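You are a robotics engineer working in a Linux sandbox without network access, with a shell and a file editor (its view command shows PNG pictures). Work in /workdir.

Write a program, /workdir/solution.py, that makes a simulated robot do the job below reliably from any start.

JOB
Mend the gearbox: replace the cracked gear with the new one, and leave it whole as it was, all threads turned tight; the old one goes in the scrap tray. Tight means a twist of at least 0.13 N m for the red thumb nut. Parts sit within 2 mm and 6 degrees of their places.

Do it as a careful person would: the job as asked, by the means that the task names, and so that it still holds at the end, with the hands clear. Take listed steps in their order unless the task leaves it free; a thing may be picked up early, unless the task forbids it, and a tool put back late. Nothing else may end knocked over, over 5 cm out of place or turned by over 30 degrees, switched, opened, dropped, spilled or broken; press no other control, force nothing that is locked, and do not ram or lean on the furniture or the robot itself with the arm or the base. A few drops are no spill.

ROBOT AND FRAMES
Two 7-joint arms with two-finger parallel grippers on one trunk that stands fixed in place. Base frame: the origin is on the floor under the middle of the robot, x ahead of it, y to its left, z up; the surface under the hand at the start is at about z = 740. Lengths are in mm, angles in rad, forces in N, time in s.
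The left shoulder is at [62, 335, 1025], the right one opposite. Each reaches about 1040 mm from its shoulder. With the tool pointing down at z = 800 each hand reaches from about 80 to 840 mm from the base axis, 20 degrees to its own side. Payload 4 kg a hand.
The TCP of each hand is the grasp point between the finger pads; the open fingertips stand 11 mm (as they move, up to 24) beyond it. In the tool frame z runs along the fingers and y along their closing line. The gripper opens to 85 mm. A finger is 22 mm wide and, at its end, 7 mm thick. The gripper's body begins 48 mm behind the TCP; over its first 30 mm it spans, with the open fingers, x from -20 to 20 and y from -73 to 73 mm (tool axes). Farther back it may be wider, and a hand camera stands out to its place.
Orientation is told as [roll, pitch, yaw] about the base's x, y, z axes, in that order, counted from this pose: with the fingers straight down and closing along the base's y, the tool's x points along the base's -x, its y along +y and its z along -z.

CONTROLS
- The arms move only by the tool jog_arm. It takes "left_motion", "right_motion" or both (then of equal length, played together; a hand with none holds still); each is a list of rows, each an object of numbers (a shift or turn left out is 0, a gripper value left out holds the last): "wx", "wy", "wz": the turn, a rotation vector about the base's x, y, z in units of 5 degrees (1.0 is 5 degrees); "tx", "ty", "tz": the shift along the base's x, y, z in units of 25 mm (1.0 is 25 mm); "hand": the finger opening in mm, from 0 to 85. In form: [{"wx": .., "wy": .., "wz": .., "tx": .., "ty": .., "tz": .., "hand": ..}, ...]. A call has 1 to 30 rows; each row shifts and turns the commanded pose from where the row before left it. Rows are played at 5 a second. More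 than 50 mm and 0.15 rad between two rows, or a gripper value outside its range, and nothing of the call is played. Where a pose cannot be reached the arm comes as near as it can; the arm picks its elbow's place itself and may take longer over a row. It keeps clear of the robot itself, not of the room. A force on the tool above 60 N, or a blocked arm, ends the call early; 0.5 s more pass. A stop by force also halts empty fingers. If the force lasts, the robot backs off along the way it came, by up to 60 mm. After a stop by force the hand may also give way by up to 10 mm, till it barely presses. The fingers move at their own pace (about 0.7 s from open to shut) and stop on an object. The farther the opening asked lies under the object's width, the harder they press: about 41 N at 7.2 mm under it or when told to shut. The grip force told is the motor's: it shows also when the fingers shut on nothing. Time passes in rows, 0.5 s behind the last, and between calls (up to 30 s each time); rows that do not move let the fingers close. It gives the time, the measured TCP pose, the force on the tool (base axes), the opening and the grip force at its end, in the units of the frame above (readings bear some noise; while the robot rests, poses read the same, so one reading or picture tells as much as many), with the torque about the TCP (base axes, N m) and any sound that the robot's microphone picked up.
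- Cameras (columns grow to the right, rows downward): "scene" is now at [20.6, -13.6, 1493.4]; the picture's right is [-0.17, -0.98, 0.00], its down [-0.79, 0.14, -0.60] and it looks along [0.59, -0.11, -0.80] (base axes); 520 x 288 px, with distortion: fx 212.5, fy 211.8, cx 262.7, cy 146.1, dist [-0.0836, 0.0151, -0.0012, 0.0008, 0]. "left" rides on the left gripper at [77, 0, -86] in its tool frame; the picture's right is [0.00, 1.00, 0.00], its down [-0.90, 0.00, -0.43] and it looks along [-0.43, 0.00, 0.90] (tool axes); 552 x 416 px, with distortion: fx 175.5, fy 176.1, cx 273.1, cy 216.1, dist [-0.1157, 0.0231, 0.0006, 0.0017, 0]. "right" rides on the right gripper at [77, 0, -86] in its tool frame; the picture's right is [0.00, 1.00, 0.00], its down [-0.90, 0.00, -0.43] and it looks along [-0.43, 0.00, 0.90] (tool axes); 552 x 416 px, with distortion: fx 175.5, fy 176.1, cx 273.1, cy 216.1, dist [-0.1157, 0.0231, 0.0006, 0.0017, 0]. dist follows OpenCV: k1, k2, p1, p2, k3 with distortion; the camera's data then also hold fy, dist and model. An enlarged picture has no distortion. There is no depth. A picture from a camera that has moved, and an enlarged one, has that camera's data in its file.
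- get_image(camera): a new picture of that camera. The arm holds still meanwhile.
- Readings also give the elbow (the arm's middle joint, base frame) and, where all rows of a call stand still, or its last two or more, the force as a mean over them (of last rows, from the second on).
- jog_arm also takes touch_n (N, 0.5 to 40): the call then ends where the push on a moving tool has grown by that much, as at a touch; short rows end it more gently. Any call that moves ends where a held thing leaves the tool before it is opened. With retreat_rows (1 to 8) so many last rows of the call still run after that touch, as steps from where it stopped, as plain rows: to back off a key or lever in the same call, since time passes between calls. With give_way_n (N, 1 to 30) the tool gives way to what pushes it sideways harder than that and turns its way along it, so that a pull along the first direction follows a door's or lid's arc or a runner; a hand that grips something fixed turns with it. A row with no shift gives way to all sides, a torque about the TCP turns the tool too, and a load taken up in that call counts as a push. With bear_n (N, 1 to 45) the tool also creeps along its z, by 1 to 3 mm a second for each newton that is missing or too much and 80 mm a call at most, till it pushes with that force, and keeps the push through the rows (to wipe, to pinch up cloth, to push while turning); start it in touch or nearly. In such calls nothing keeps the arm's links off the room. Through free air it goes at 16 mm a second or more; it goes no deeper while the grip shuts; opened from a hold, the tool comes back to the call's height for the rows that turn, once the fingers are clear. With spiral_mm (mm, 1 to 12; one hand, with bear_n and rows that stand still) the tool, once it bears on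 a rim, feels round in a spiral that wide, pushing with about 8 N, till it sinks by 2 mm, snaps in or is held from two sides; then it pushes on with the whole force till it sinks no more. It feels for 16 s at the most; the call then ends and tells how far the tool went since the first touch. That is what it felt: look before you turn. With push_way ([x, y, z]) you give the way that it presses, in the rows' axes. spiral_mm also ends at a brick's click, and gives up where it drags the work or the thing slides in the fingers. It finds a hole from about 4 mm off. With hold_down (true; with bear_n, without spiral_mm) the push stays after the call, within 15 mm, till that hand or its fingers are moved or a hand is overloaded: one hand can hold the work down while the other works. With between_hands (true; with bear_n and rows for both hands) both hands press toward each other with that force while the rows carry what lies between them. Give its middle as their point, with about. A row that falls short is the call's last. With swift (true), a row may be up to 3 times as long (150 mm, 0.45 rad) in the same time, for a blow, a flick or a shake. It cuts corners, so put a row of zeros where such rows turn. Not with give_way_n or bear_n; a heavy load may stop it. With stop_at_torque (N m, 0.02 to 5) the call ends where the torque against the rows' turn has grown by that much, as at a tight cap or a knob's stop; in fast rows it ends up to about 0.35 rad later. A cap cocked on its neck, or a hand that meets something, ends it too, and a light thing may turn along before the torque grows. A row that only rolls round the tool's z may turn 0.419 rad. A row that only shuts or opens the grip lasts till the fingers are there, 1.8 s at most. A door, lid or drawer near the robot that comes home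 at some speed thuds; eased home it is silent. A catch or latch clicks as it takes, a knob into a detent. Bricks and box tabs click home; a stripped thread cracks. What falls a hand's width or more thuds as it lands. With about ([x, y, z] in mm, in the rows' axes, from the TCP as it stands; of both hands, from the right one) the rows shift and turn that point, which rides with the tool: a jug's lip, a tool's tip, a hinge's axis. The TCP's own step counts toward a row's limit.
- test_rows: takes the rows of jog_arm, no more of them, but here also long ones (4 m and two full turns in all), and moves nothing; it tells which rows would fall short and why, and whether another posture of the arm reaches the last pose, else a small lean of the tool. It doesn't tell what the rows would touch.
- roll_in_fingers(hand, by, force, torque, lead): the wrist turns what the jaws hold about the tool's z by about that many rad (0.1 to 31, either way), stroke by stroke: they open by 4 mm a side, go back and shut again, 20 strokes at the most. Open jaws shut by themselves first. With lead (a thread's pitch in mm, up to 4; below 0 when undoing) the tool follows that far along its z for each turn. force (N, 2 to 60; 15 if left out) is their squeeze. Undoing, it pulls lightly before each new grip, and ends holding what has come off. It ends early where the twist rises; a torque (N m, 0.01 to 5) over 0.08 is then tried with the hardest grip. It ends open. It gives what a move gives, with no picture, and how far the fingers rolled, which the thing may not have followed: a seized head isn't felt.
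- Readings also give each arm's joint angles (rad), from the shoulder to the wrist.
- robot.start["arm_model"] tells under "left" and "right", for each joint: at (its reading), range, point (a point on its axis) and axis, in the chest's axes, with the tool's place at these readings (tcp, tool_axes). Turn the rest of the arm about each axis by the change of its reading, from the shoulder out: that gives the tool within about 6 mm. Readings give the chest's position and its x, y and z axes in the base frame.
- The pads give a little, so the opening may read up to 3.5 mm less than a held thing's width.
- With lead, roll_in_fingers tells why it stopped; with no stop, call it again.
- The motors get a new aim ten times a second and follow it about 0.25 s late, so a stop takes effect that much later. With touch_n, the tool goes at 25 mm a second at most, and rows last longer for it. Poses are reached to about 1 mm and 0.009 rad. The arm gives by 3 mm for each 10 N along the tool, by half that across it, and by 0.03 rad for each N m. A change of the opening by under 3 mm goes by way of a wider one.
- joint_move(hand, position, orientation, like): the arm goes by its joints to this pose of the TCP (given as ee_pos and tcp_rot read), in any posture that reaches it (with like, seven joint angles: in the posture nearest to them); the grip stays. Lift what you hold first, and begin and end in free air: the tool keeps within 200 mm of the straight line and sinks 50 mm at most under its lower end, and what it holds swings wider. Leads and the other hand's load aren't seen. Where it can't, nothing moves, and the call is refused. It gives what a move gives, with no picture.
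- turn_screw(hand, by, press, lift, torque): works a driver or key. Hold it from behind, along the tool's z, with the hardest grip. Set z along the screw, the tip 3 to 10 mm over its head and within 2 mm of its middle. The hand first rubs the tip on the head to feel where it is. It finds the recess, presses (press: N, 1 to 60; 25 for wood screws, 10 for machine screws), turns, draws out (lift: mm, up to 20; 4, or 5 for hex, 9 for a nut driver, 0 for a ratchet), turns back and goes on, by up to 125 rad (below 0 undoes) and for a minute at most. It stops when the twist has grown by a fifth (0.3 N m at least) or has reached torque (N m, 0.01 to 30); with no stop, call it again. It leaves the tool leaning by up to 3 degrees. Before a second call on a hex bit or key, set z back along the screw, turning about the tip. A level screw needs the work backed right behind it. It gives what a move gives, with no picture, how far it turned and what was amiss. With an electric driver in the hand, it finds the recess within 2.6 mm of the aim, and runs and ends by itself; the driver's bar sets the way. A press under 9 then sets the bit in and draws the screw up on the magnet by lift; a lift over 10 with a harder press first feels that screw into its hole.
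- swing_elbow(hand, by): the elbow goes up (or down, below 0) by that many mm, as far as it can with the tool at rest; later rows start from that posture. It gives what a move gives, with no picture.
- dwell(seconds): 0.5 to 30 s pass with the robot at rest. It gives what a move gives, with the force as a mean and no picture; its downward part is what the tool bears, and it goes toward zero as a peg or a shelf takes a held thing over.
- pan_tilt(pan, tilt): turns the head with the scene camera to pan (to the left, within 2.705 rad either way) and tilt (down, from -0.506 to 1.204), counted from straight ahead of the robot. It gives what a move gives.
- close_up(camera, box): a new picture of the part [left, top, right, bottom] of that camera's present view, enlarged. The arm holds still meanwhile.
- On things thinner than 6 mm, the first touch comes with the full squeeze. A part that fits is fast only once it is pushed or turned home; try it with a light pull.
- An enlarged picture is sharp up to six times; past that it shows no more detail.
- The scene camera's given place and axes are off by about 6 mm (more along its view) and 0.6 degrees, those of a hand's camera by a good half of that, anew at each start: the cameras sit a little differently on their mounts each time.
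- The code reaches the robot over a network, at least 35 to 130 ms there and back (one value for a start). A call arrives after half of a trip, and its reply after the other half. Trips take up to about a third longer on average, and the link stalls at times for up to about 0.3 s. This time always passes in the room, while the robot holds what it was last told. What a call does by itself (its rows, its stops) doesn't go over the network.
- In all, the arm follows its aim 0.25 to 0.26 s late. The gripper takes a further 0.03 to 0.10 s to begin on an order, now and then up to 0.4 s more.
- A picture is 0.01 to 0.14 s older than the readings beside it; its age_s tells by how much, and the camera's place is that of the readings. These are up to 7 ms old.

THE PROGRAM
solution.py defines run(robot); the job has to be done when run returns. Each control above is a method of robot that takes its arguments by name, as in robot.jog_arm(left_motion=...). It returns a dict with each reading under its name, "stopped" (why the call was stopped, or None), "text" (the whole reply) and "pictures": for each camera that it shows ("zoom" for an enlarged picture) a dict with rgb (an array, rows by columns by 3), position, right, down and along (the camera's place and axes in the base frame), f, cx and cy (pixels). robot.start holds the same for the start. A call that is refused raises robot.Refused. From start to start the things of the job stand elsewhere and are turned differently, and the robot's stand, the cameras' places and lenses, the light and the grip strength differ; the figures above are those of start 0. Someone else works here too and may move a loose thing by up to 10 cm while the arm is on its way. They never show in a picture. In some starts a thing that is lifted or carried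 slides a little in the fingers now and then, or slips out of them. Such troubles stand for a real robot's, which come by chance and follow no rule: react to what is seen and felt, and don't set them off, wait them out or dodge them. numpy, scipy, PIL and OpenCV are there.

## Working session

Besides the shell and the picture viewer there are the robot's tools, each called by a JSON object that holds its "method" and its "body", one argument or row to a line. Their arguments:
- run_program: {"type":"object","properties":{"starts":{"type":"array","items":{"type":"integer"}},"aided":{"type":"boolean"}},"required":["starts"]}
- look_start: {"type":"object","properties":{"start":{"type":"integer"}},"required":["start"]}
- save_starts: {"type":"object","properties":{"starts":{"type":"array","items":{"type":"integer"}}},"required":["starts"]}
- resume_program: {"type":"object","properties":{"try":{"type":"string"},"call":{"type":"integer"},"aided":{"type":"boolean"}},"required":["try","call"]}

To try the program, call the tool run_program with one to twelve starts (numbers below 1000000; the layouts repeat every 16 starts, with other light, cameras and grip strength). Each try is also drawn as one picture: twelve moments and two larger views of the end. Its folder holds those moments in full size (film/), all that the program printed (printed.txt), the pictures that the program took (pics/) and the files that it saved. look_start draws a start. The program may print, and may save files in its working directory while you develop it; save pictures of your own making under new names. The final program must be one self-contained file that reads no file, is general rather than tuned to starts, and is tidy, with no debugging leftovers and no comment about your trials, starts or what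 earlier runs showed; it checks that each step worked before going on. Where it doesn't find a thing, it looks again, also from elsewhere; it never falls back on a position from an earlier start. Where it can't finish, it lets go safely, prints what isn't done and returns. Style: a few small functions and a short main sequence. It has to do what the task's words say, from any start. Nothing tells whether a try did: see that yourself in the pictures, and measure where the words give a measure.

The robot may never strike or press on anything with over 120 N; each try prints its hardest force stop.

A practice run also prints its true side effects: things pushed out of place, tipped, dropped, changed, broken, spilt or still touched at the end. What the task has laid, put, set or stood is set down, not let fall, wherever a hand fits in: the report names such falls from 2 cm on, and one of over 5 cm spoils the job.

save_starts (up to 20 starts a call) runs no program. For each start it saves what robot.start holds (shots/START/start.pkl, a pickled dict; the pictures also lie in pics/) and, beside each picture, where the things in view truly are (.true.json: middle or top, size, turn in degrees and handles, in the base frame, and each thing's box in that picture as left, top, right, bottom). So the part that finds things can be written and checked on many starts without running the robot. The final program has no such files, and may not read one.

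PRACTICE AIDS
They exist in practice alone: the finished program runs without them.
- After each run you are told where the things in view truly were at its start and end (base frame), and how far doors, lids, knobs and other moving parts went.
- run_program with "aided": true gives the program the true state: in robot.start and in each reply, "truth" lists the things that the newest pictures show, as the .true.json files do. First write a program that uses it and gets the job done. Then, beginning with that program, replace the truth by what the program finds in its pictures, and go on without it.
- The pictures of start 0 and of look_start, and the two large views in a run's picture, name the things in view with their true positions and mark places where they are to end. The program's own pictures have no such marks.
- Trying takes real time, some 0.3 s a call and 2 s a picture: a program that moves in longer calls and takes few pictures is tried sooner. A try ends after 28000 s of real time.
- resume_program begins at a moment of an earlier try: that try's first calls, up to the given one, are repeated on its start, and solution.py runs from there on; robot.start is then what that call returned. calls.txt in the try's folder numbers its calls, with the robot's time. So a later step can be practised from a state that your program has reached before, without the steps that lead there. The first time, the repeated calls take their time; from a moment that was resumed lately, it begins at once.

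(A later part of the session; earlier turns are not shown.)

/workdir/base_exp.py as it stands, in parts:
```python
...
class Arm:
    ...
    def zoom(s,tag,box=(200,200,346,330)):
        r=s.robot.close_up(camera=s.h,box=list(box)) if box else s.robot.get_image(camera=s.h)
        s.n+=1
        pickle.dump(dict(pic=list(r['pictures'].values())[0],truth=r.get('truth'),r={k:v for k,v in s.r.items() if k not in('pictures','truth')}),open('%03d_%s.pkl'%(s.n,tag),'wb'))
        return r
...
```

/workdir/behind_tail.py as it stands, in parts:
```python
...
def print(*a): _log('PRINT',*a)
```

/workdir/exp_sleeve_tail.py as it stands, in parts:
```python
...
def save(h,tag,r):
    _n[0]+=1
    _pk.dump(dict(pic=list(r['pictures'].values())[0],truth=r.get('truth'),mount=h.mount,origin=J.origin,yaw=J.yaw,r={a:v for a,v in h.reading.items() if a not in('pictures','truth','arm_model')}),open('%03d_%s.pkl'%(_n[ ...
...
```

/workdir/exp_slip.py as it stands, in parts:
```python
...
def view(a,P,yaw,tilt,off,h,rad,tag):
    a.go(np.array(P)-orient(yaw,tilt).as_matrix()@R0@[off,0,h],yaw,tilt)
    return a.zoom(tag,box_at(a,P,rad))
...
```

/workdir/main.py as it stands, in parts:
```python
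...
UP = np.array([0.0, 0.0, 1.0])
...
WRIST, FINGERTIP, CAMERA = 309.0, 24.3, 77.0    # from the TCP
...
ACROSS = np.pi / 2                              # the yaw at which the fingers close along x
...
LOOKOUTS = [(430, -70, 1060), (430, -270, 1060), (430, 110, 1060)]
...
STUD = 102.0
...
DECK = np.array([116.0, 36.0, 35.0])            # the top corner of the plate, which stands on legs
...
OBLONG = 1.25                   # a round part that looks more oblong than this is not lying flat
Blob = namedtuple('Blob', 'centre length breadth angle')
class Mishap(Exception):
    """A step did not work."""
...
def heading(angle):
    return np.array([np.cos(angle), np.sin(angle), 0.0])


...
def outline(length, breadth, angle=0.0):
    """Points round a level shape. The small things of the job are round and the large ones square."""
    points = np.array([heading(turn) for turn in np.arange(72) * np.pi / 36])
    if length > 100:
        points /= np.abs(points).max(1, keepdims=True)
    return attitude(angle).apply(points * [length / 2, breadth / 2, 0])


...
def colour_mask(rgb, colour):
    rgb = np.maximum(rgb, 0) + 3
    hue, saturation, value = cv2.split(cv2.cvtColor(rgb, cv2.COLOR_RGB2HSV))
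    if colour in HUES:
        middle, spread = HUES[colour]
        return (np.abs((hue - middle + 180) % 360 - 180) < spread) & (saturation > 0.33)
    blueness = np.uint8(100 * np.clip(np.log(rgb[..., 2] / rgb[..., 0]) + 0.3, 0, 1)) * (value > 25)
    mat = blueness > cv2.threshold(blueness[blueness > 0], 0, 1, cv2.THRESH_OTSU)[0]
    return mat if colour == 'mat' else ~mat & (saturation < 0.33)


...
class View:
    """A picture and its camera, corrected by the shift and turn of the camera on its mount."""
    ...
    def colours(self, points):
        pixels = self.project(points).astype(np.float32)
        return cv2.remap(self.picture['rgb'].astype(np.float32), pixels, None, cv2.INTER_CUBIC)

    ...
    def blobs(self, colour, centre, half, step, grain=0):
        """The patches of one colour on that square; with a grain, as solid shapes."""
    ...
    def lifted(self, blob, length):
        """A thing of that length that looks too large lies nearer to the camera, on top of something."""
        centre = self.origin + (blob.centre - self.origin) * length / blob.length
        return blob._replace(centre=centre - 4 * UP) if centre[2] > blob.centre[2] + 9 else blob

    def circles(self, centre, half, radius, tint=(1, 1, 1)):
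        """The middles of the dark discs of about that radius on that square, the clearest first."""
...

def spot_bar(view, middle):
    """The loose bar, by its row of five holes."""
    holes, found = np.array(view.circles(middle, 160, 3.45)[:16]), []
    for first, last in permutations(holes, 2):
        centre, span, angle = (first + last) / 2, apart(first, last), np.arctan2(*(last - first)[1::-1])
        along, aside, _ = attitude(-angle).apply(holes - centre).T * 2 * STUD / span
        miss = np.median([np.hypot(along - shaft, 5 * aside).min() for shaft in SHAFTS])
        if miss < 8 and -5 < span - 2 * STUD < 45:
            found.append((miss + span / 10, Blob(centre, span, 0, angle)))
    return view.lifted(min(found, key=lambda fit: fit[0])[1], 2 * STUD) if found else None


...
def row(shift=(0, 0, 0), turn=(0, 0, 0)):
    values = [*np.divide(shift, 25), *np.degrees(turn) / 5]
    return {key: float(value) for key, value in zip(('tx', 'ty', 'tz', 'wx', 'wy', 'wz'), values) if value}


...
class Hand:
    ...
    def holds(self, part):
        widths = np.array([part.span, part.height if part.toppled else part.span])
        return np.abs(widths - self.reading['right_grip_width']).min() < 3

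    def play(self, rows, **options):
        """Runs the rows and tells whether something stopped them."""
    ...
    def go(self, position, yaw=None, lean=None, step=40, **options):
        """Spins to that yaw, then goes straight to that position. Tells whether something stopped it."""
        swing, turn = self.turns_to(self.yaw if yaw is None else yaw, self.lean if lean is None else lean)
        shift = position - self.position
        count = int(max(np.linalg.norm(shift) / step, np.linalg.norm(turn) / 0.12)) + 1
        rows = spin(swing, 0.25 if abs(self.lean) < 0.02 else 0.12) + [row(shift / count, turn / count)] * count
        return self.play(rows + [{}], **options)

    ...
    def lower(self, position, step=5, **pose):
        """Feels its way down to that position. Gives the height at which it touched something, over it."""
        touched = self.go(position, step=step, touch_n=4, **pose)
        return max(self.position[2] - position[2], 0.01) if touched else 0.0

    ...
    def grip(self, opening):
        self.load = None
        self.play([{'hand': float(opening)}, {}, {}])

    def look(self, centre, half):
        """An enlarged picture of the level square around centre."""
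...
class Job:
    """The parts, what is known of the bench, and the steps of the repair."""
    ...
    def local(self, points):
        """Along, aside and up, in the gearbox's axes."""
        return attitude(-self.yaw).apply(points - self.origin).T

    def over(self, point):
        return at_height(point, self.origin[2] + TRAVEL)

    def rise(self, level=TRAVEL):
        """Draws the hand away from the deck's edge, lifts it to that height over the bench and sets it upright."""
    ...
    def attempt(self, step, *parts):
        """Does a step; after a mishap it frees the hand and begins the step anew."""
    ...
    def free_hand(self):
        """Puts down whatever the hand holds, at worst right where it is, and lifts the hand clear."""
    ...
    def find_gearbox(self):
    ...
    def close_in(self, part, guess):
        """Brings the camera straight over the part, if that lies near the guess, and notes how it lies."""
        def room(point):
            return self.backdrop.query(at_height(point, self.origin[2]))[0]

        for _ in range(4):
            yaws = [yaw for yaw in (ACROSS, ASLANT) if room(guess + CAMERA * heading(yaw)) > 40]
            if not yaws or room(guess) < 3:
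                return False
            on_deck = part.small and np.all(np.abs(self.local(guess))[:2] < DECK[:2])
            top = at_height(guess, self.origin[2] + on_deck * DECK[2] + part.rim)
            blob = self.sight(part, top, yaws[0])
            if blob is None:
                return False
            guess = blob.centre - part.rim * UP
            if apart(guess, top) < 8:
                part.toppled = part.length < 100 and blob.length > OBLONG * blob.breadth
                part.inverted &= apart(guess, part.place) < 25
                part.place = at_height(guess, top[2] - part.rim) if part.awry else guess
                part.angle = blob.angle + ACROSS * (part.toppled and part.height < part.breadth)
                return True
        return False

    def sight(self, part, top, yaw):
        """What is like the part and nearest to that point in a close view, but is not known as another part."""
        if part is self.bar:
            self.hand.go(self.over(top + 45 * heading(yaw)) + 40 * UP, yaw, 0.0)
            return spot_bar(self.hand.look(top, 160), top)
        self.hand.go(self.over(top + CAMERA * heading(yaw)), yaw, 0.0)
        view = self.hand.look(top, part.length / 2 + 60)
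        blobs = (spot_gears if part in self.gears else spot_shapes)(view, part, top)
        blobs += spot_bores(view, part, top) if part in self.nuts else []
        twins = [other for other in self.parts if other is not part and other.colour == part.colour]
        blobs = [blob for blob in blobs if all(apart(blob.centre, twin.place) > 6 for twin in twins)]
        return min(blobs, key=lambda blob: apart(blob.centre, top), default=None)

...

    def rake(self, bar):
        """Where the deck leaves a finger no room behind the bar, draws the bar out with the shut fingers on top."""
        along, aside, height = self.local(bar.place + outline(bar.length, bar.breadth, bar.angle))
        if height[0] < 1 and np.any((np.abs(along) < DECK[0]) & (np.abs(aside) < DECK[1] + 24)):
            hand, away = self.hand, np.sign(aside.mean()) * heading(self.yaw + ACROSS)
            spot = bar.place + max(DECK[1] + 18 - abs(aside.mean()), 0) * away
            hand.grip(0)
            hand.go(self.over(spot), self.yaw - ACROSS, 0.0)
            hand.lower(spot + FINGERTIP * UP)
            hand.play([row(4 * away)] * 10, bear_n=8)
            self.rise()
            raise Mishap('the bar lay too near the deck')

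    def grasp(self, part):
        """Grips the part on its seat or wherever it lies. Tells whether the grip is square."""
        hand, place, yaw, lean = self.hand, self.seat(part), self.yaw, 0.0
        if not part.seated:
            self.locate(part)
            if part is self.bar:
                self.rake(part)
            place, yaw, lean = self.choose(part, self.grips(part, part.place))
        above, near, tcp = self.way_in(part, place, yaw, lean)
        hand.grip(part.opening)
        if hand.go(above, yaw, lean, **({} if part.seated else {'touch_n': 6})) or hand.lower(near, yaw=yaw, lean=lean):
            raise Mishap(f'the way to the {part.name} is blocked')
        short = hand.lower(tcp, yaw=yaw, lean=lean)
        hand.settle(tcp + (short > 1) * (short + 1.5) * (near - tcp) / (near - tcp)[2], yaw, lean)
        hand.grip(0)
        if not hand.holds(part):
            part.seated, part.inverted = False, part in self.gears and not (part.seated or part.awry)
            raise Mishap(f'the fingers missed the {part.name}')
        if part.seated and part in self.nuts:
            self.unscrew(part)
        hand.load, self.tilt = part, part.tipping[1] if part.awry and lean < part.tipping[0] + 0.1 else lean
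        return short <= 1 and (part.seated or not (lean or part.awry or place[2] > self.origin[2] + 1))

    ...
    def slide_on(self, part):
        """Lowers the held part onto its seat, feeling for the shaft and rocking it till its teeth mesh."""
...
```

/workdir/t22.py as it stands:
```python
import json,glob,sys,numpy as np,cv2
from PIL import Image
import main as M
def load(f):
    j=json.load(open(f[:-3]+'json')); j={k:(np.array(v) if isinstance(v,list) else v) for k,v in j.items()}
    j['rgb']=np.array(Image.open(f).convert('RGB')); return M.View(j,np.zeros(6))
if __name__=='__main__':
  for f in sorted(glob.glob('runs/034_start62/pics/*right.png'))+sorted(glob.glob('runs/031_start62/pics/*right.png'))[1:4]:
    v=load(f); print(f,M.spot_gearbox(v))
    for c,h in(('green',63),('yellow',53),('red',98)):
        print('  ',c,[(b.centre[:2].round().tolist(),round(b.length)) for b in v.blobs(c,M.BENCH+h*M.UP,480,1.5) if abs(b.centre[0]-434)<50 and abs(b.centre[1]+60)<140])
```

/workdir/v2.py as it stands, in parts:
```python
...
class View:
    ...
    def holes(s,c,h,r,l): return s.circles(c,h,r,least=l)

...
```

```bash
cd /workdir && sed -n 338,397p runs/046_start90/calls.txt | awk '{printf "%s:%s:%s  ", $1,$2,$4} END{print ""}'; cat mont.py | head -30; cat mkres.py | cut -c1-220; cat build.sh; cat g.sh
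```

```text
338:649.9:jog_arm  339:651.0:jog_arm  340:653.2:jog_arm  341:654.2:jog_arm  342:655.1:jog_arm  343:656.7:jog_arm  344:658.1:jog_arm  345:659.4:jog_arm  346:661.0:jog_arm  347:661.1:close_up  348:663.3:jog_arm  349:663.4:get_image  350:665.1:jog_arm  351:665.2:get_image  352:668.0:jog_arm  353:668.0:get_image  354:670.1:jog_arm  355:670.1:close_up  356:672.1:jog_arm  357:672.2:close_up  358:674.4:jog_arm  359:674.5:close_up  360:676.9:jog_arm  361:677.0:close_up  362:679.3:jog_arm  363:679.4:close_up  364:682.0:jog_arm  365:682.1:close_up  366:684.3:jog_arm  367:684.4:close_up  368:686.8:jog_arm  369:686.8:close_up  370:689.6:jog_arm  371:689.7:get_image  372:691.7:jog_arm  373:691.8:get_image  374:693.1:jog_arm  375:693.2:get_image  376:695.0:jog_arm  377:695.0:get_image  378:697.9:jog_arm  379:697.9:close_up  380:699.8:jog_arm  381:704.0:jog_arm  382:704.1:close_up  383:704.1:close_up  384:706.1:jog_arm  385:707.9:jog_arm  386:709.3:jog_arm  387:710.8:jog_arm  388:712.0:jog_arm  389:714.2:jog_arm  390:715.1:jog_arm  391:716.1:jog_arm  392:717.1:jog_arm  393:718.0:jog_arm  394:719.0:jog_arm  395:720.6:jog_arm  396:722.0:jog_arm  397:723.3:jog_arm  
import sys
from PIL import Image, ImageDraw
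out=sys.argv[1]; cols=int(sys.argv[2]); fs=sys.argv[3:]
ims=[Image.open(f).convert('RGB') for f in fs]
w=max(i.width for i in ims); h=max(i.height for i in ims)
m=Image.new('RGB',(w*cols,h*((len(ims)+cols-1)//cols)))
for k,i in enumerate(ims):
    ImageDraw.Draw(i).text((3,3),'/'.join(fs[k].split('/')[-3:]),fill=(255,255,0))
    m.paste(i,(w*(k%cols),h*(k//cols)))
m.save(out)
from t27 import *
import base64,zlib
d=pickle.load(open(sorted(glob.glob('runs/042_start75/*.pkl'))[-1],'rb'))
V=[View(load(f).picture,d['mount']) for f in sorted(glob.glob('runs/041_start75/pics/*right.png'))[1:4]]
j=Job(R); j.origin,j.yaw=d['origin'],d['yaw']; j.map_bench(V)
st=dict(mount=d['mount'],origin=j.origin,yaw=j.yaw,taken=j.taken.data.round().astype(np.int16),backdrop=j.backdrop.data.round().astype(np.int16),walls=j.walls.round().astype(np.int16),places=[(p.place,p.angle) for p in j
b=base64.b64encode(zlib.compress(pickle.dumps(st),9)).decode()
open('res_tail.py','w').write('''
import base64,zlib
def _res(robot):
    st=_pk.loads(zlib.decompress(base64.b64decode(%r)))
    job=Job(robot); job.hand.mount=st['mount']; job.origin,job.yaw=st['origin'],st['yaw']
    robot.start=dict(robot.start,pictures=robot.get_image(camera='right')['pictures'])
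    job.taken,job.backdrop,job.walls=cKDTree(st['taken']),cKDTree(st['backdrop']),st['walls'].astype(float)
    for p,(a,b) in zip(job.parts,st['places']): p.place,p.angle,p.seated=a,b,False
    for p,xy in zip((*job.nuts,job.bar,job.sleeve,job.green),((260,59),(335,151),(343,-44),(290,60),(274,121))): p.place=np.array([*xy,job.origin[2]])
    job.attempt(job.scrap,job.cracked); print('SCRAPPED')
    job.hand.go(np.array(LOOKOUTS[0]), ACROSS, 0.0)
_main=_res
'''%b); print(len(b))
cat main.py dev_tail.py > solution.py
g(){ n=$(grep -n "$2" runs/$1/log.txt | sed -n "${5:-1}p" | cut -d: -f1); sed -n "$((n-$3)),$((n+$4))p" runs/$1/log.txt | grep -v "settle\|TEST\|PIC" | sed -e 's/np.float64//g' -e 's/ j7 [^ ]*//' -e 's/, / /g' -e "s/the commanded pose.*//" -e "s/lies on the row.*//" -e 's/ Mz [^ ]*//' -e 's/_flip>//' -e 's/_att>//' -e 's/free_hand>//' -e 's/stopped in row . (right hand): //' | cut -c1-185; }
```

```bash
cd /workdir && python3 -c "
from PIL import Image
fs=['339_zoom','394_zoom','396_right','402_zoom','404_zoom','447_zoom']
ims=[Image.open('runs/046_start90/pics/%s.png'%f).convert('RGB') for f in fs]
print([i.size for i in ims])
W=Image.new('RGB',(1560,840))
for k,i in enumerate(ims):
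    i.thumbnail((520,420)); W.paste(i,((k%3)*520,(k//3)*420))
W.save('m90.png')"
```

```text
[(552, 417), (552, 417), (552, 416), (552, 417), (552, 417), (552, 417)]
```

View /workdir/m90.png

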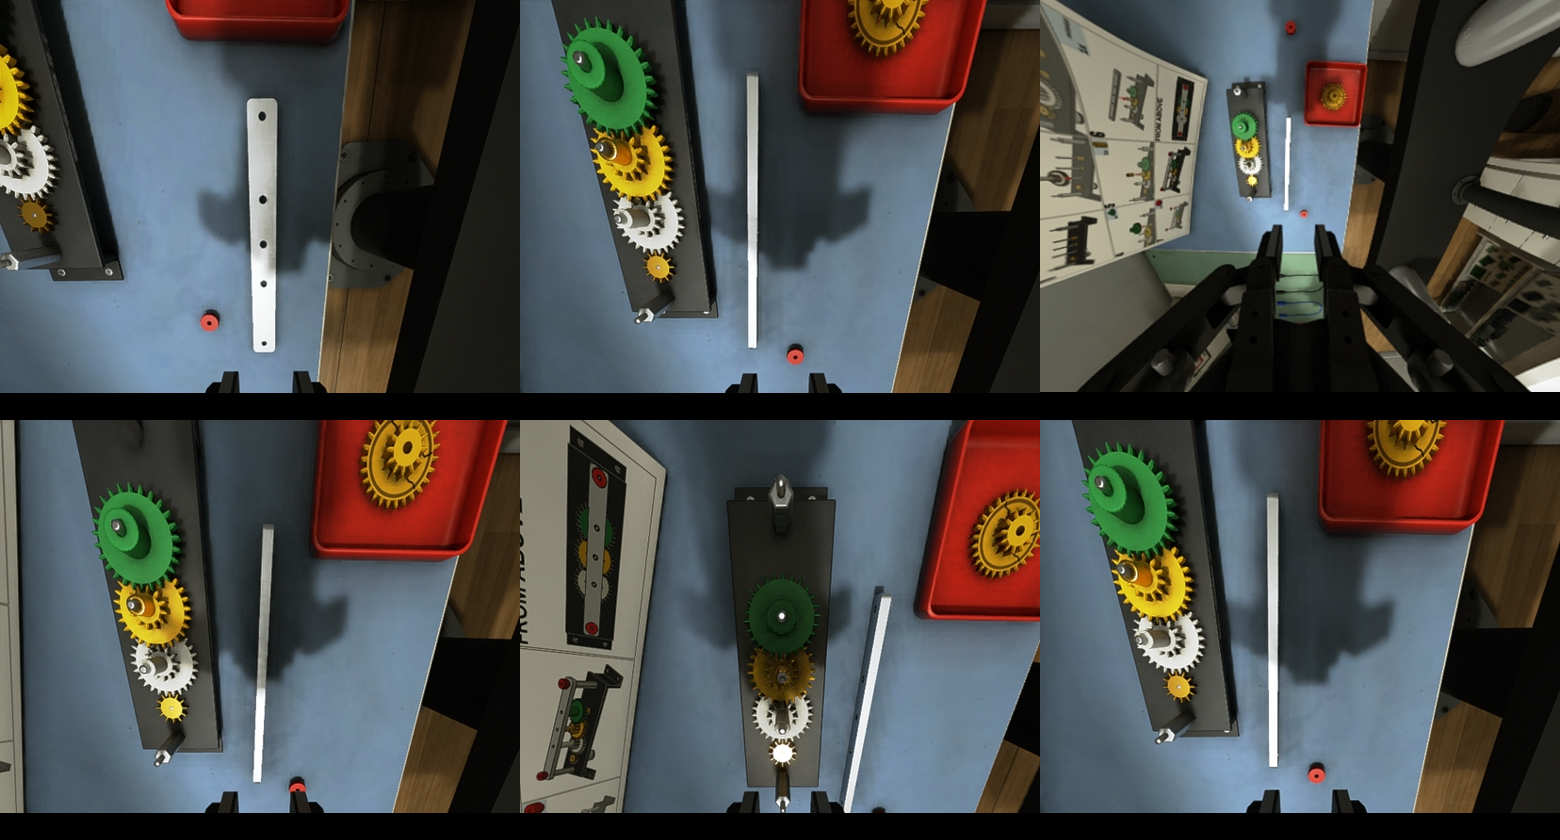

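```bash
cd /workdir && cut -c1-200 t27.py | head -20 && python3 - <<'EOF'
s=open('main.py').read()
def rep(a,b):
    global s
    assert s.count(a)==1,(s.count(a),a)
    s=s.replace(a,b)
rep('''def spot_bar(view, middle):
    """The loose bar, by its row of five holes."""
''','''def spot_bar(view, bar, middle):
    """The loose bar, by its row of five holes, or as a thin strip if it stands on edge."""
''')
rep('''            found.append((miss + span / 10, Blob(centre, span, 0, angle)))
    return view.lifted(min(found, key=lambda fit: fit[0])[1], 2 * STUD) if found else None
''','''            found.append((miss + span / 10, Blob(centre, span, bar.breadth, angle)))
    if found:
        return view.lifted(min(found, key=lambda fit: fit[0])[1], 2 * STUD)
    strips = view.blobs(bar.colour, middle + (bar.breadth - bar.height) * UP, 160, 0.6)
    return next((blob for blob in strips if abs(blob.length - bar.length) < 15 and blob.breadth < 40), None)
''')
rep('return spot_bar(self.hand.look(top, 160), top)','return spot_bar(self.hand.look(top, 160), part, top)')
open('main.py','w').write(s)
EOF
cat > t31.py <<'EOF'
from t27 import *
import glob
for f in sorted(glob.glob('runs/046_start90/pics/*zoom.png'))[17:32]:
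    v=load(f); c=np.array([454,-59,764.])
    print(f[-12:],v.origin.round(),[(b.centre.round().tolist()[:2],round(b.length),round(b.breadth,1),round(b.angle,2)) for b in v.blobs('grey',c,160,0.6) if b.length>80])
EOF
python3 t31.py | tail -16 | cut -c1-220
```

```text
from t22 import *
from main import *
import pickle
class R: start=pickle.load(open('shots/11/start.pkl','rb'))
def mkjob(views,o):
    j=Job(R); j.origin=np.array([*o,740.]); j.yaw=np.pi/2; j.map_bench(views); return j
if __name__=='__main__':
    fs=sorted(glob.glob('runs/041_start75/pics/*right.png'))
    print([f[-13:] for f in fs[:12]])
    j=mkjob([load(f) for f in fs[1:4]],(434,-60))
    V=[load(f'runs/041_start75/pics/{n}_right.png') for n in (279,281,283)]
    for b in j.candidates(j.cracked,V): print(b, j.backdrop.query(at_height(b.centre+CAMERA*heading(ACROSS),740))[0])
    for v in V: print([(b.centre.round(),round(b.length),round(b.breadth)) for b in v.blobs('yellow',j.origin+8*UP,500,1.2) if apart(b.centre,np.array([507,-102]))<30])
    g=np.array([507,-102,740.]); around=(0.7*55+12)*outline(2,2); print('mat around',np.mean(j.taken.query(g+around)[0]>3))
    for yaw in np.arange(0,3.7,0.3): print(round(yaw,1),round(j.backdrop.query(g+CAMERA*heading(yaw))[0]))
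    rgb,pts=V[0].plan(j.origin,330,0.8); im=np.clip(rgb,0,255).astype(np.uint8)
    for p in j.backdrop.data:
        i,k=((p-pts[0,0])[:2]/0.8).astype(int)
        if 0<=i<len(im) and 0<=k<len(im): im[i,k]=(255,0,255)
    Image.fromarray(im[::-1,::-1]).save('p75.png')
339_zoom.png [ 353.  -37. 1018.] [([352.0, -7.0], 215, 30.6, np.float64(1.57)), ([331.0, -140.0], 90, 19.8, np.float64(0.09)), ([507.0, -125.0], 320, 262.8, np.float64(3.14))]
394_zoom.png [ 427.  -75. 1016.] [([452.0, -61.0], 224, 13.5, np.float64(1.52)), ([297.0, -30.0], 253, 5.2, np.float64(1.58)), ([505.0, -114.0], 320, 244.2, np.float64(3.14))]
402_zoom.png [ 452.  -97. 1017.] [([530.0, -85.0], 253, 85.2, np.float64(1.57)), ([452.0, -64.0], 224, 17.9, np.float64(1.52)), ([425.0, 67.0], 320, 251.4, np.float64(3.14))]
404_zoom.png [ 532. -141. 1016.] [([496.0, -19.0], 320, 320.4, np.float64(1.57)), ([307.0, -156.0], 181, 48.0, np.float64(1.57))]
406_zoom.png [ 393. -143. 1016.] [([367.0, -137.0], 103, 41.9, np.float64(3.02)), ([484.0, -7.0], 320, 320.4, np.float64(1.57))]
408_zoom.png [ 533. -222. 1017.] [([473.0, -10.0], 320, 320.4, np.float64(1.57))]
410_zoom.png [ 392. -222. 1019.] [([467.0, -3.0], 320, 320.4, np.float64(1.57))]
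412_zoom.png [ 532.  -61. 1017.] [([452.0, -57.0], 224, 9.4, np.float64(1.52)), ([468.0, -129.0], 320, 255.0, np.float64(3.14))]
414_zoom.png [ 393.  -60. 1017.] [([453.0, -56.0], 223, 10.0, np.float64(1.52)), ([356.0, -139.0], 111, 26.6, np.float64(3.06)), ([295.0, -48.0], 256, 3.0, np.float64(1.57)), ([506.0, -127.0], 320, 238.8, np.float64(3.14
416_zoom.png [ 354. -244. 1018.] [([465.0, -9.0], 320, 320.4, np.float64(1.57))]
427_zoom.png [ 457.  -92. 1020.] [([452.0, -62.0], 224, 14.5, np.float64(1.51)), ([298.0, -42.0], 251, 7.6, np.float64(1.58)), ([526.0, -90.0], 320, 249.6, np.float64(3.14))]
430_zoom.png [ 386. -134.  898.] [([446.0, -54.0], 320, 320.4, np.float64(1.57))]
431_zoom.png [ 386. -134.  898.] [([453.0, -59.0], 320, 320.4, np.float64(1.57))]
447_zoom.png [ 426.  -79. 1018.] [([452.0, -61.0], 223, 12.4, np.float64(1.52)), ([297.0, -29.0], 253, 5.2, np.float64(1.58)), ([507.0, -113.0], 320, 245.4, np.float64(3.14))]
456_zoom.png [ 453.  -97. 1017.] [([531.0, -86.0], 253, 84.6, np.float64(1.57)), ([452.0, -64.0], 224, 15.9, np.float64(1.54)), ([416.0, 58.0], 320, 251.4, np.float64(3.14))]
```

```bash
cd /workdir && cat > t32.py <<'EOF'
from t27 import *
import glob,json
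bar=Job(R).bar
ims=[]
for d in sorted(glob.glob('runs/04[16]_start*')+glob.glob('runs/031_start*')):
    for f in sorted(glob.glob(d+'/pics/*zoom.png'))[11:]:
        p=json.load(open(f[:-3]+'json'))
        if not 1008<p['position'][2]<1025: continue
        v=load(f); top=np.array([v.origin[0],v.origin[1]+32,748.])
        b=spot_bar(v,bar,top)
        if b is None: print(f,'none'); break
        al=np.linspace(-108,108,37)[None,:,None]*heading(b.angle); n=heading(b.angle+ACROSS)
        on=np.minimum(v.colours(b.centre+al+7*n),v.colours(b.centre+al-7*n))[0]; off=np.maximum(v.colours(b.centre+al+18*n),v.colours(b.centre+al-18*n))[0]
        c=np.log((on[:,0]+3)/(off[:,0]+3)); bl=np.log((off[:,2]+3)/(off[:,0]+3))-np.log((on[:,2]+3)/(on[:,0]+3))
        print(d[5:],b.breadth,'red contrast min/med',c.min().round(2),np.median(c).round(2),'blue diff',bl.min().round(2),np.median(bl).round(2))
        break
EOF
python3 t32.py | tail -40 | cut -c1-160
```

```text
031_start60 24 red contrast min/med 0.24 0.52 blue diff 0.2 0.28
031_start61 24 red contrast min/med 0.45 0.71 blue diff 0.19 0.24
031_start62 24 red contrast min/med 0.41 0.63 blue diff 0.3 0.39
031_start63 24 red contrast min/med 0.67 1.0 blue diff 0.21 0.27
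031_start64 24 red contrast min/med 0.58 0.87 blue diff 0.23 0.26
031_start65 24 red contrast min/med 0.65 0.86 blue diff 0.29 0.34
031_start66 24 red contrast min/med 0.35 0.82 blue diff 0.17 0.24
031_start67 24 red contrast min/med 0.4 0.77 blue diff 0.25 0.28
031_start68 24 red contrast min/med -0.1 0.91 blue diff 0.24 0.32
031_start69 24 red contrast min/med 0.46 0.66 blue diff 0.2 0.27
031_start70 24 red contrast min/med 0.62 0.82 blue diff 0.23 0.31
031_start71 24 red contrast min/med 0.28 0.91 blue diff 0.24 0.3
041_start72 24 red contrast min/med 0.14 0.86 blue diff 0.25 0.31
041_start73 24 red contrast min/med 0.53 0.79 blue diff 0.28 0.35
041_start74 24 red contrast min/med 0.56 0.73 blue diff 0.27 0.36
041_start76 24 red contrast min/med 0.48 0.72 blue diff 0.27 0.32
041_start77 24 red contrast min/med 0.7 0.82 blue diff 0.18 0.22
041_start78 24 red contrast min/med 0.19 0.97 blue diff 0.17 0.22
041_start79 24 red contrast min/med 0.74 0.89 blue diff 0.25 0.34
runs/041_start80/pics/422_zoom.png none
041_start81 24 red contrast min/med 0.45 0.76 blue diff 0.26 0.28
041_start82 24 red contrast min/med 0.63 0.86 blue diff 0.17 0.24
041_start83 24 red contrast min/med 0.24 0.86 blue diff 0.21 0.33
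046_start84 24 red contrast min/med 0.46 0.62 blue diff 0.29 0.37
046_start85 24 red contrast min/med 0.44 0.86 blue diff 0.27 0.33
046_start86 24 red contrast min/med 0.4 0.78 blue diff 0.23 0.28
046_start87 24 red contrast min/med 0.12 0.75 blue diff 0.18 0.27
046_start88 24 red contrast min/med 0.28 0.78 blue diff 0.25 0.34
runs/046_start89/pics/424_zoom.png none
046_start90 24 red contrast min/med 0.43 0.76 blue diff 0.27 0.3
046_start91 24 red contrast min/med 0.46 0.88 blue diff 0.23 0.28
046_start92 24 red contrast min/med 0.53 0.76 blue diff 0.28 0.33
046_start93 24 red contrast min/med 0.33 0.79 blue diff 0.24 0.34
046_start94 24 red contrast min/med 0.34 0.99 blue diff 0.27 0.32
046_start95 24 red contrast min/med 0.66 0.81 blue diff 0.17 0.24
```

```bash
cd /workdir && python3 - <<'EOF'
s=open('main.py').read()
def rep(a,b):
    global s
    assert s.count(a)==1,(s.count(a),a)
    s=s.replace(a,b)
rep('''    blueness = np.uint8(''','''    if colour == 'thin and bright':
        return cv2.morphologyEx(np.log(rgb[..., 0]), cv2.MORPH_TOPHAT, np.ones((25, 25))) > 0.25
    blueness = np.uint8(''')
rep('''    strips = view.blobs(bar.colour, middle + (bar.breadth - bar.height) * UP, 160, 0.6)
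    return next((blob for blob in strips if abs(blob.length - bar.length) < 15 and blob.breadth < 40), None)
''','''    strips = view.blobs('thin and bright', middle + (bar.breadth - bar.height) * UP, 160, 0.6, grain=7)
    return next((blob for blob in strips if abs(blob.length - bar.length) < 10 and 6 < blob.breadth < 16), None)
''')
rep('''                part.toppled = part.length < 100 and blob.length > OBLONG * blob.breadth
''','''                part.toppled = blob.length / blob.breadth > OBLONG * part.length / part.breadth
''')
rep('''    def rake(self, bar):
        """Where the deck leaves a finger no room behind the bar, draws the bar out with the shut fingers on top."""
        along, aside, height = self.local(bar.place + outline(bar.length, bar.breadth, bar.angle))
        if height[0] < 1 and np.any((np.abs(along) < DECK[0]) & (np.abs(aside) < DECK[1] + 24)):
            hand, away = self.hand, np.sign(aside.mean()) * heading(self.yaw + ACROSS)
            spot = bar.place + max(DECK[1] + 18 - abs(aside.mean()), 0) * away
            hand.grip(0)
            hand.go(self.over(spot), self.yaw - ACROSS, 0.0)
            hand.lower(spot + FINGERTIP * UP)
            hand.play([row(4 * away)] * 10, bear_n=8)
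            self.rise()
            raise Mishap('the bar lay too near the deck')
''','''    def rake(self, spot, shift):
        """Bears on what lies at that spot with the shut fingers, and draws it along."""
        hand = self.hand
        hand.grip(0)
        hand.go(self.over(spot), self.yaw - ACROSS, 0.0)
        hand.lower(spot + FINGERTIP * UP)
        hand.play([row(shift / 10)] * 10, bear_n=8)
        self.rise()

    def lay_out(self, bar):
        """Tips the bar to its freer side if it stands on edge; draws it out if a finger has no room behind it."""
        if bar.toppled:
            obstacles = cKDTree(self.obstacles(bar)[:, :2])
            edge, way = bar.place + outline(bar.length, bar.breadth, bar.angle - ACROSS), 18 * heading(bar.angle)
            self.rake(bar.place, max(way, -way, key=lambda shift: obstacles.query((edge + shift)[:, :2])[0].min()))
            raise Mishap('the bar stood on edge')
        along, aside, height = self.local(bar.place + outline(bar.length, bar.breadth, bar.angle))
        if height[0] < 1 and np.any((np.abs(along) < DECK[0]) & (np.abs(aside) < DECK[1] + 24)):
            away = np.sign(aside.mean()) * heading(self.yaw + ACROSS)
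            self.rake(bar.place + max(DECK[1] + 18 - abs(aside.mean()), 0) * away, 40 * away)
            raise Mishap('the bar lay too near the deck')
''')
rep('                self.rake(part)\n','                self.lay_out(part)\n')
open('main.py','w').write(s)
EOF
cat > t31.py <<'EOF'
from t27 import *
import glob
for f in sorted(glob.glob('runs/046_start90/pics/*zoom.png'))[17:36]+['runs/041_start80/pics/422_zoom.png','runs/046_start89/pics/424_zoom.png']:
    v=load(f); c=np.array([454,-59,764.])
    if 'start90' not in f: c=np.array([v.origin[0],v.origin[1]+32,764.])
    print(f[-12:],v.origin.round(),[(b.centre.round().tolist()[:2],round(b.length),round(b.breadth,1),float(round(b.angle,2))) for b in v.blobs('thin and bright',c,160,0.6,7) if b.length>150])
EOF
python3 t31.py | tail -21 | cut -c1-200; python3 mont.py m1.png 2 runs/041_start80/pics/422_zoom.png runs/046_start89/pics/424_zoom.png
```

```text
339_zoom.png [ 353.  -37. 1018.] [([529.0, -88.0], 163, 64.6, 1.16)]
394_zoom.png [ 427.  -75. 1016.] [([540.0, -118.0], 192, 86.8, 1.62), ([452.0, -56.0], 224, 21.9, 1.52)]
402_zoom.png [ 452.  -97. 1017.] [([538.0, -111.0], 183, 84.1, 1.6), ([453.0, -58.0], 224, 10.8, 1.52)]
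404_zoom.png [ 532. -141. 1016.] [([532.0, -110.0], 208, 79.9, 1.59), ([460.0, -30.0], 225, 49.0, 1.36)]
406_zoom.png [ 393. -143. 1016.] [([542.0, -106.0], 177, 92.5, 1.65), ([448.0, -31.0], 220, 52.7, 1.73)]
408_zoom.png [ 533. -222. 1017.] [([533.0, -100.0], 185, 135.4, 1.42)]
410_zoom.png [ 392. -222. 1019.] []
412_zoom.png [ 532.  -61. 1017.] [([533.0, -115.0], 170, 79.2, 1.57), ([452.0, -56.0], 223, 12.8, 1.52)]
414_zoom.png [ 393.  -60. 1017.] [([540.0, -114.0], 176, 96.6, 1.57), ([453.0, -55.0], 222, 11.2, 1.52)]
416_zoom.png [ 354. -244. 1018.] []
427_zoom.png [ 457.  -92. 1020.] [([537.0, -114.0], 181, 82.2, 1.61), ([453.0, -57.0], 224, 10.7, 1.52)]
430_zoom.png [ 386. -134.  898.] []
431_zoom.png [ 386. -134.  898.] [([541.0, -70.0], 152, 66.9, 1.07)]
447_zoom.png [ 426.  -79. 1018.] [([541.0, -117.0], 197, 87.0, 1.65), ([452.0, -56.0], 223, 21.9, 1.52), ([306.0, -116.0], 164, 63.0, 1.57)]
456_zoom.png [ 453.  -97. 1017.] [([538.0, -112.0], 183, 83.3, 1.62), ([453.0, -58.0], 224, 10.8, 1.52)]
458_zoom.png [ 532. -138. 1016.] [([533.0, -109.0], 209, 80.9, 1.55), ([460.0, -32.0], 224, 46.8, 1.37)]
460_zoom.png [ 391. -142. 1018.] [([543.0, -105.0], 177, 92.3, 1.63), ([447.0, -30.0], 217, 54.0, 1.57)]
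462_zoom.png [ 534. -221. 1020.] [([532.0, -104.0], 190, 136.2, 1.57)]
464_zoom.png [ 394. -222. 1015.] []
422_zoom.png [ 493.  -59. 1016.] [([588.0, -58.0], 170, 80.2, 1.63)]
424_zoom.png [ 395.  -76. 1013.] [([490.0, -63.0], 177, 84.6, 1.64)]
```

View /workdir/m1.png

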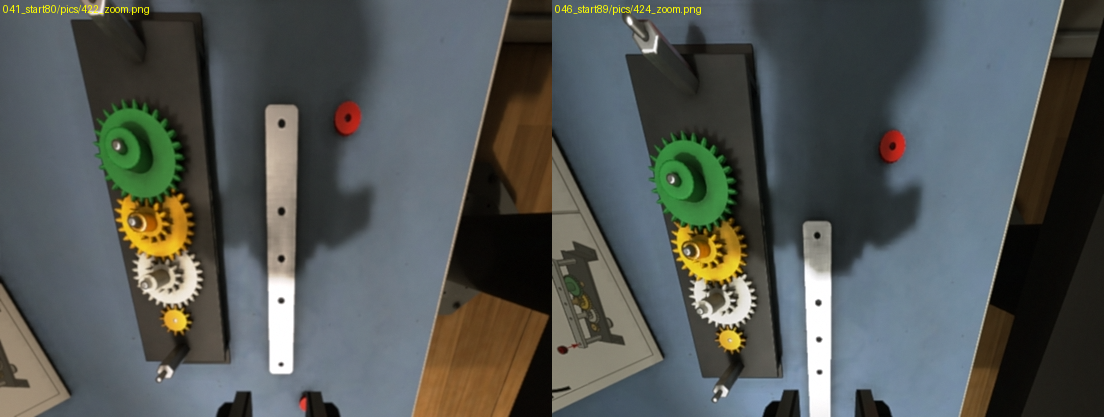

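```bash
cd /workdir && python3 - <<'EOF'
s=open('main.py').read()
def rep(a,b):
    global s
    assert s.count(a)==1,(s.count(a),a)
    s=s.replace(a,b)
rep('''    if colour == 'thin and bright':
        return cv2.morphologyEx(np.log(rgb[..., 0]), cv2.MORPH_TOPHAT, np.ones((25, 25))) > 0.25
''','')
rep('''    return mat if colour == 'mat' else ~mat & (saturation < 0.33)
''','''    grey = ~mat & (saturation < 0.33)
    if colour == 'thin grey':
        return grey & (cv2.morphologyEx(np.log(rgb[..., 0]), cv2.MORPH_TOPHAT, np.ones((25, 25))) > 0.2)
    return mat if colour == 'mat' else grey
''')
rep("view.blobs('thin and bright',","view.blobs('thin grey',")
open('main.py','w').write(s)
EOF
sed -i 's/thin and bright/thin grey/' t31.py; python3 t31.py | tail -21 | cut -c1-200; ls runs/041_start80/pics | grep png | tail -12 | tr '\n' ' '; cat runs/041_start80/printed.txt | head
cat > t33.py <<'EOF'
from t27 import *
v=load('runs/041_start80/pics/422_zoom.png'); top=np.array([v.origin[0],v.origin[1]+32,748.])
print(np.array(v.circles(top,160,3.45)).round(1)[:24,:2].tolist())
EOF
python3 t33.py | tail -1
```

```text
339_zoom.png [ 353.  -37. 1018.] []
394_zoom.png [ 427.  -75. 1016.] [([453.0, -58.0], 224, 11.6, 1.53)]
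402_zoom.png [ 452.  -97. 1017.] [([452.0, -59.0], 224, 10.8, 1.52)]
404_zoom.png [ 532. -141. 1016.] [([530.0, -90.0], 206, 79.1, 1.58), ([460.0, -33.0], 222, 46.4, 1.51)]
406_zoom.png [ 393. -143. 1016.] [([449.0, -38.0], 218, 39.0, 1.57)]
408_zoom.png [ 533. -222. 1017.] [([534.0, -94.0], 190, 136.2, 1.57)]
410_zoom.png [ 392. -222. 1019.] [([528.0, -78.0], 166, 73.5, 1.02)]
412_zoom.png [ 532.  -61. 1017.] [([452.0, -57.0], 223, 9.4, 1.52)]
414_zoom.png [ 393.  -60. 1017.] [([530.0, -96.0], 153, 85.3, 1.34), ([453.0, -56.0], 222, 9.9, 1.52)]
416_zoom.png [ 354. -244. 1018.] [([511.0, -107.0], 160, 45.6, 1.57)]
427_zoom.png [ 457.  -92. 1020.] [([452.0, -60.0], 224, 10.9, 1.52)]
430_zoom.png [ 386. -134.  898.] []
431_zoom.png [ 386. -134.  898.] []
447_zoom.png [ 426.  -79. 1018.] [([453.0, -58.0], 223, 10.5, 1.52)]
456_zoom.png [ 453.  -97. 1017.] [([452.0, -60.0], 224, 10.8, 1.52)]
458_zoom.png [ 532. -138. 1016.] [([537.0, -74.0], 160, 78.6, 1.57), ([452.0, -58.0], 220, 10.1, 1.52)]
460_zoom.png [ 391. -142. 1018.] [([449.0, -37.0], 217, 41.4, 1.57)]
462_zoom.png [ 534. -221. 1020.] [([534.0, -96.0], 190, 136.2, 1.57)]
464_zoom.png [ 394. -222. 1015.] [([527.0, -79.0], 152, 79.0, 1.44)]
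422_zoom.png [ 493.  -59. 1016.] []
424_zoom.png [ 395.  -76. 1013.] []
254_right.png 256_right.png 259_zoom.png 330_zoom.png 349_zoom.png 352_zoom.png 354_zoom.png 376_zoom.png 398_zoom.png 422_zoom.png 446_zoom.png 511_zoom.png the thumb nut slipped out of the fingers
the fingers missed the thumb nut
the thumb nut slipped out of the fingers
the fingers missed the thumb nut
the fingers missed the thumb nut
The gearbox is mended and the cracked gear lies in the scrap tray.
[[496.4, 6.2], [496.1, -30.9], [495.7, -68.0], [495.2, -125.6], [497.1, 72.6], [587.8, -12.9], [597.6, -48.6], [592.2, -6.6], [631.9, -57.9], [604.8, -46.6], [631.8, -65.4], [591.8, -54.3], [586.1, 30.8], [631.4, -123.8], [579.8, -88.1], [605.5, -137.0], [584.1, 23.6], [583.2, -36.7], [631.5, -88.3], [500.5, -21.4], [446.5, -128.9], [619.1, 81.7], [591.4, -78.6], [532.3, 107.9]]
```

```bash
cd /workdir && cat > mkres2.py <<'EOF'
from t27 import *
import base64,zlib,sys
d=sys.argv[1]
V=[load(f) for f in sorted(glob.glob(d+'/pics/*right.png'))[1:4]]
Z=[load(f) for f in sorted(glob.glob(d+'/pics/*zoom.png'))[:11]]
j=Job(R); it=iter(Z)
j.hand.survey=lambda l:V; j.hand.go=lambda *a,**k:None; j.hand.look=lambda c,h:View(next(it).picture,j.hand.mount)
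j.find_gearbox(); print(j.origin,j.yaw,j.hand.mount)
st=dict(mount=j.hand.mount,origin=j.origin,yaw=j.yaw,taken=j.taken.data.round().astype(np.int16),backdrop=j.backdrop.data.round().astype(np.int16),walls=j.walls.round().astype(np.int16),places=[(p.place,p.angle) for p in j.parts])
b=base64.b64encode(zlib.compress(pickle.dumps(st),9)).decode()
open('state_tail.py','w').write('''
import base64,zlib
def _state(robot):
    st=_pk.loads(zlib.decompress(base64.b64decode(%r)))
    job=Job(robot); job.hand.mount=st['mount']; job.origin,job.yaw=st['origin'],st['yaw']
    robot.start=dict(robot.start,pictures=robot.get_image(camera='right')['pictures'])
    job.taken,job.backdrop,job.walls=cKDTree(st['taken']),cKDTree(st['backdrop']),st['walls'].astype(float)
    for p,(a,b) in zip(job.parts,st['places']): p.place,p.angle=a,b
    return job
'''%b)
EOF
python3 mkres2.py runs/046_start90 | tail -2
cat > r90_tail.py <<'EOF'
def _res(robot):
    job=_state(robot); z=job.origin[2]; hand=job.hand
    for p,xy in zip((*job.nuts,job.bar,job.cracked),((443,-335),(412,69),(427,-43),(353,-212))): p.place,p.seated=np.array([*xy,z]),False
    if hand.holds(job.bar):
        robot.close_up(camera='right',box=[176,130,376,330]); robot.close_up(camera='right',box=[176,0,376,200])
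        job.bar.seated=True; hand.load=job.bar
        try: job.slide_on(job.bar); print('went down')
        except Mishap as m:
            print(m); robot.get_image(camera='right'); robot.close_up(camera='right',box=[176,130,376,330]); job.free_hand(); job.attempt(job.put_on,job.bar)
    else:
        job.attempt(job.put_on,job.bar); print('BAR ON')
        job.hand.go(np.array(LOOKOUTS[0]), ACROSS, 0.0)
_main=_res
EOF
cat main.py dev_tail.py state_tail.py r90_tail.py > solution.py && python3 -m py_compile solution.py
```

```text
[ 533.34917709 -110.03057894  740.36427184] 1.5708538915779027 [-4.57303175e-01 -1.94363136e+00 -4.01944688e-01  6.69462140e-04
 -3.69887352e-03  7.72430931e-03]
```

{"method": "resume_program", "body": {
  "try": "046_start90",
  "call": 308,
  "aided": true
}}

```text
start 90: the program ran to its end; ended at 686 s after 68 calls; force stops 0; side effects: none; picture: runs/047_start90/film.png
truly, at the start (base frame, mm): white gear middle [534.0, -76.0, 799.0], turned -90.0 degrees; new gear middle [507.0, -370.0, 749.0], turned -103.0 degrees; green gear middle [534.0, -153.0, 808.0], turned -90.0 degrees; bridge bar middle [534.0, -110.0, 826.0], turned -90.0 degrees; red thumb nut middle [534.0, -8.0, 836.0], turned -90.0 degrees; red thumb nut middle [534.0, -212.0, 836.0], turned -90.0 degrees; cracked gear middle [534.0, -114.0, 794.0], turned -90.0 degrees; scrap tray top [354.0, -212.0, 744.0], turned -91.0 degrees; motor pinion middle [534.0, -38.0, 781.0], turned to 0.0 degrees (shut 0.0, open 360.0); gearbox leaflet middle [783.0, -90.0, 873.0], turned -111.0 degrees; scrap tray middle [354.0, -212.0, 754.0], turned -91.0 degrees; black plug middle [500.0, 317.0, 745.0], turned -90.0 degrees
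truly, at the end (base frame, mm): white gear middle [534.0, -76.0, 799.0], turned -90.0 degrees; new gear middle [534.0, -114.0, 794.0], turned -102.0 degrees; green gear middle [534.0, -152.0, 808.0], turned -86.0 degrees; brass sleeve middle [534.0, -115.0, 812.0], turned -59.0 degrees; bridge bar middle [533.0, -110.0, 826.0], turned -90.0 degrees; red thumb nut middle [412.0, 69.0, 746.0], turned -77.0 degrees; red thumb nut middle [443.0, -335.0, 746.0], turned -77.0 degrees; cracked gear middle [353.0, -212.0, 753.0], turned -90.0 degrees; scrap tray top [354.0, -212.0, 744.0], turned -91.0 degrees; motor pinion middle [534.0, -38.0, 781.0], turned to 0.0 degrees (shut 0.0, open 360.0); scrap tray middle [354.0, -212.0, 754.0], turned -91.0 degrees; gearbox leaflet middle [783.0, -90.0, 873.0], turned -111.0 degrees; black lead middle [392.0, 362.0, 743.0]; blue lead middle [392.0, 522.0, 743.0]; black plug middle [500.0, 407.0, 745.0], turned -90.0 degrees; blue plug middle [500.0, 477.0, 745.0], turned -90.0 degrees
truly, parts that move: motor pinion turns from 0 (shut) to 360 (open) degrees: 0 at the start, 0 to 0 on the way, 0 at the end
the bar does not go down to its seat
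the bar slipped out of the fingers
the fingers missed the bar
```

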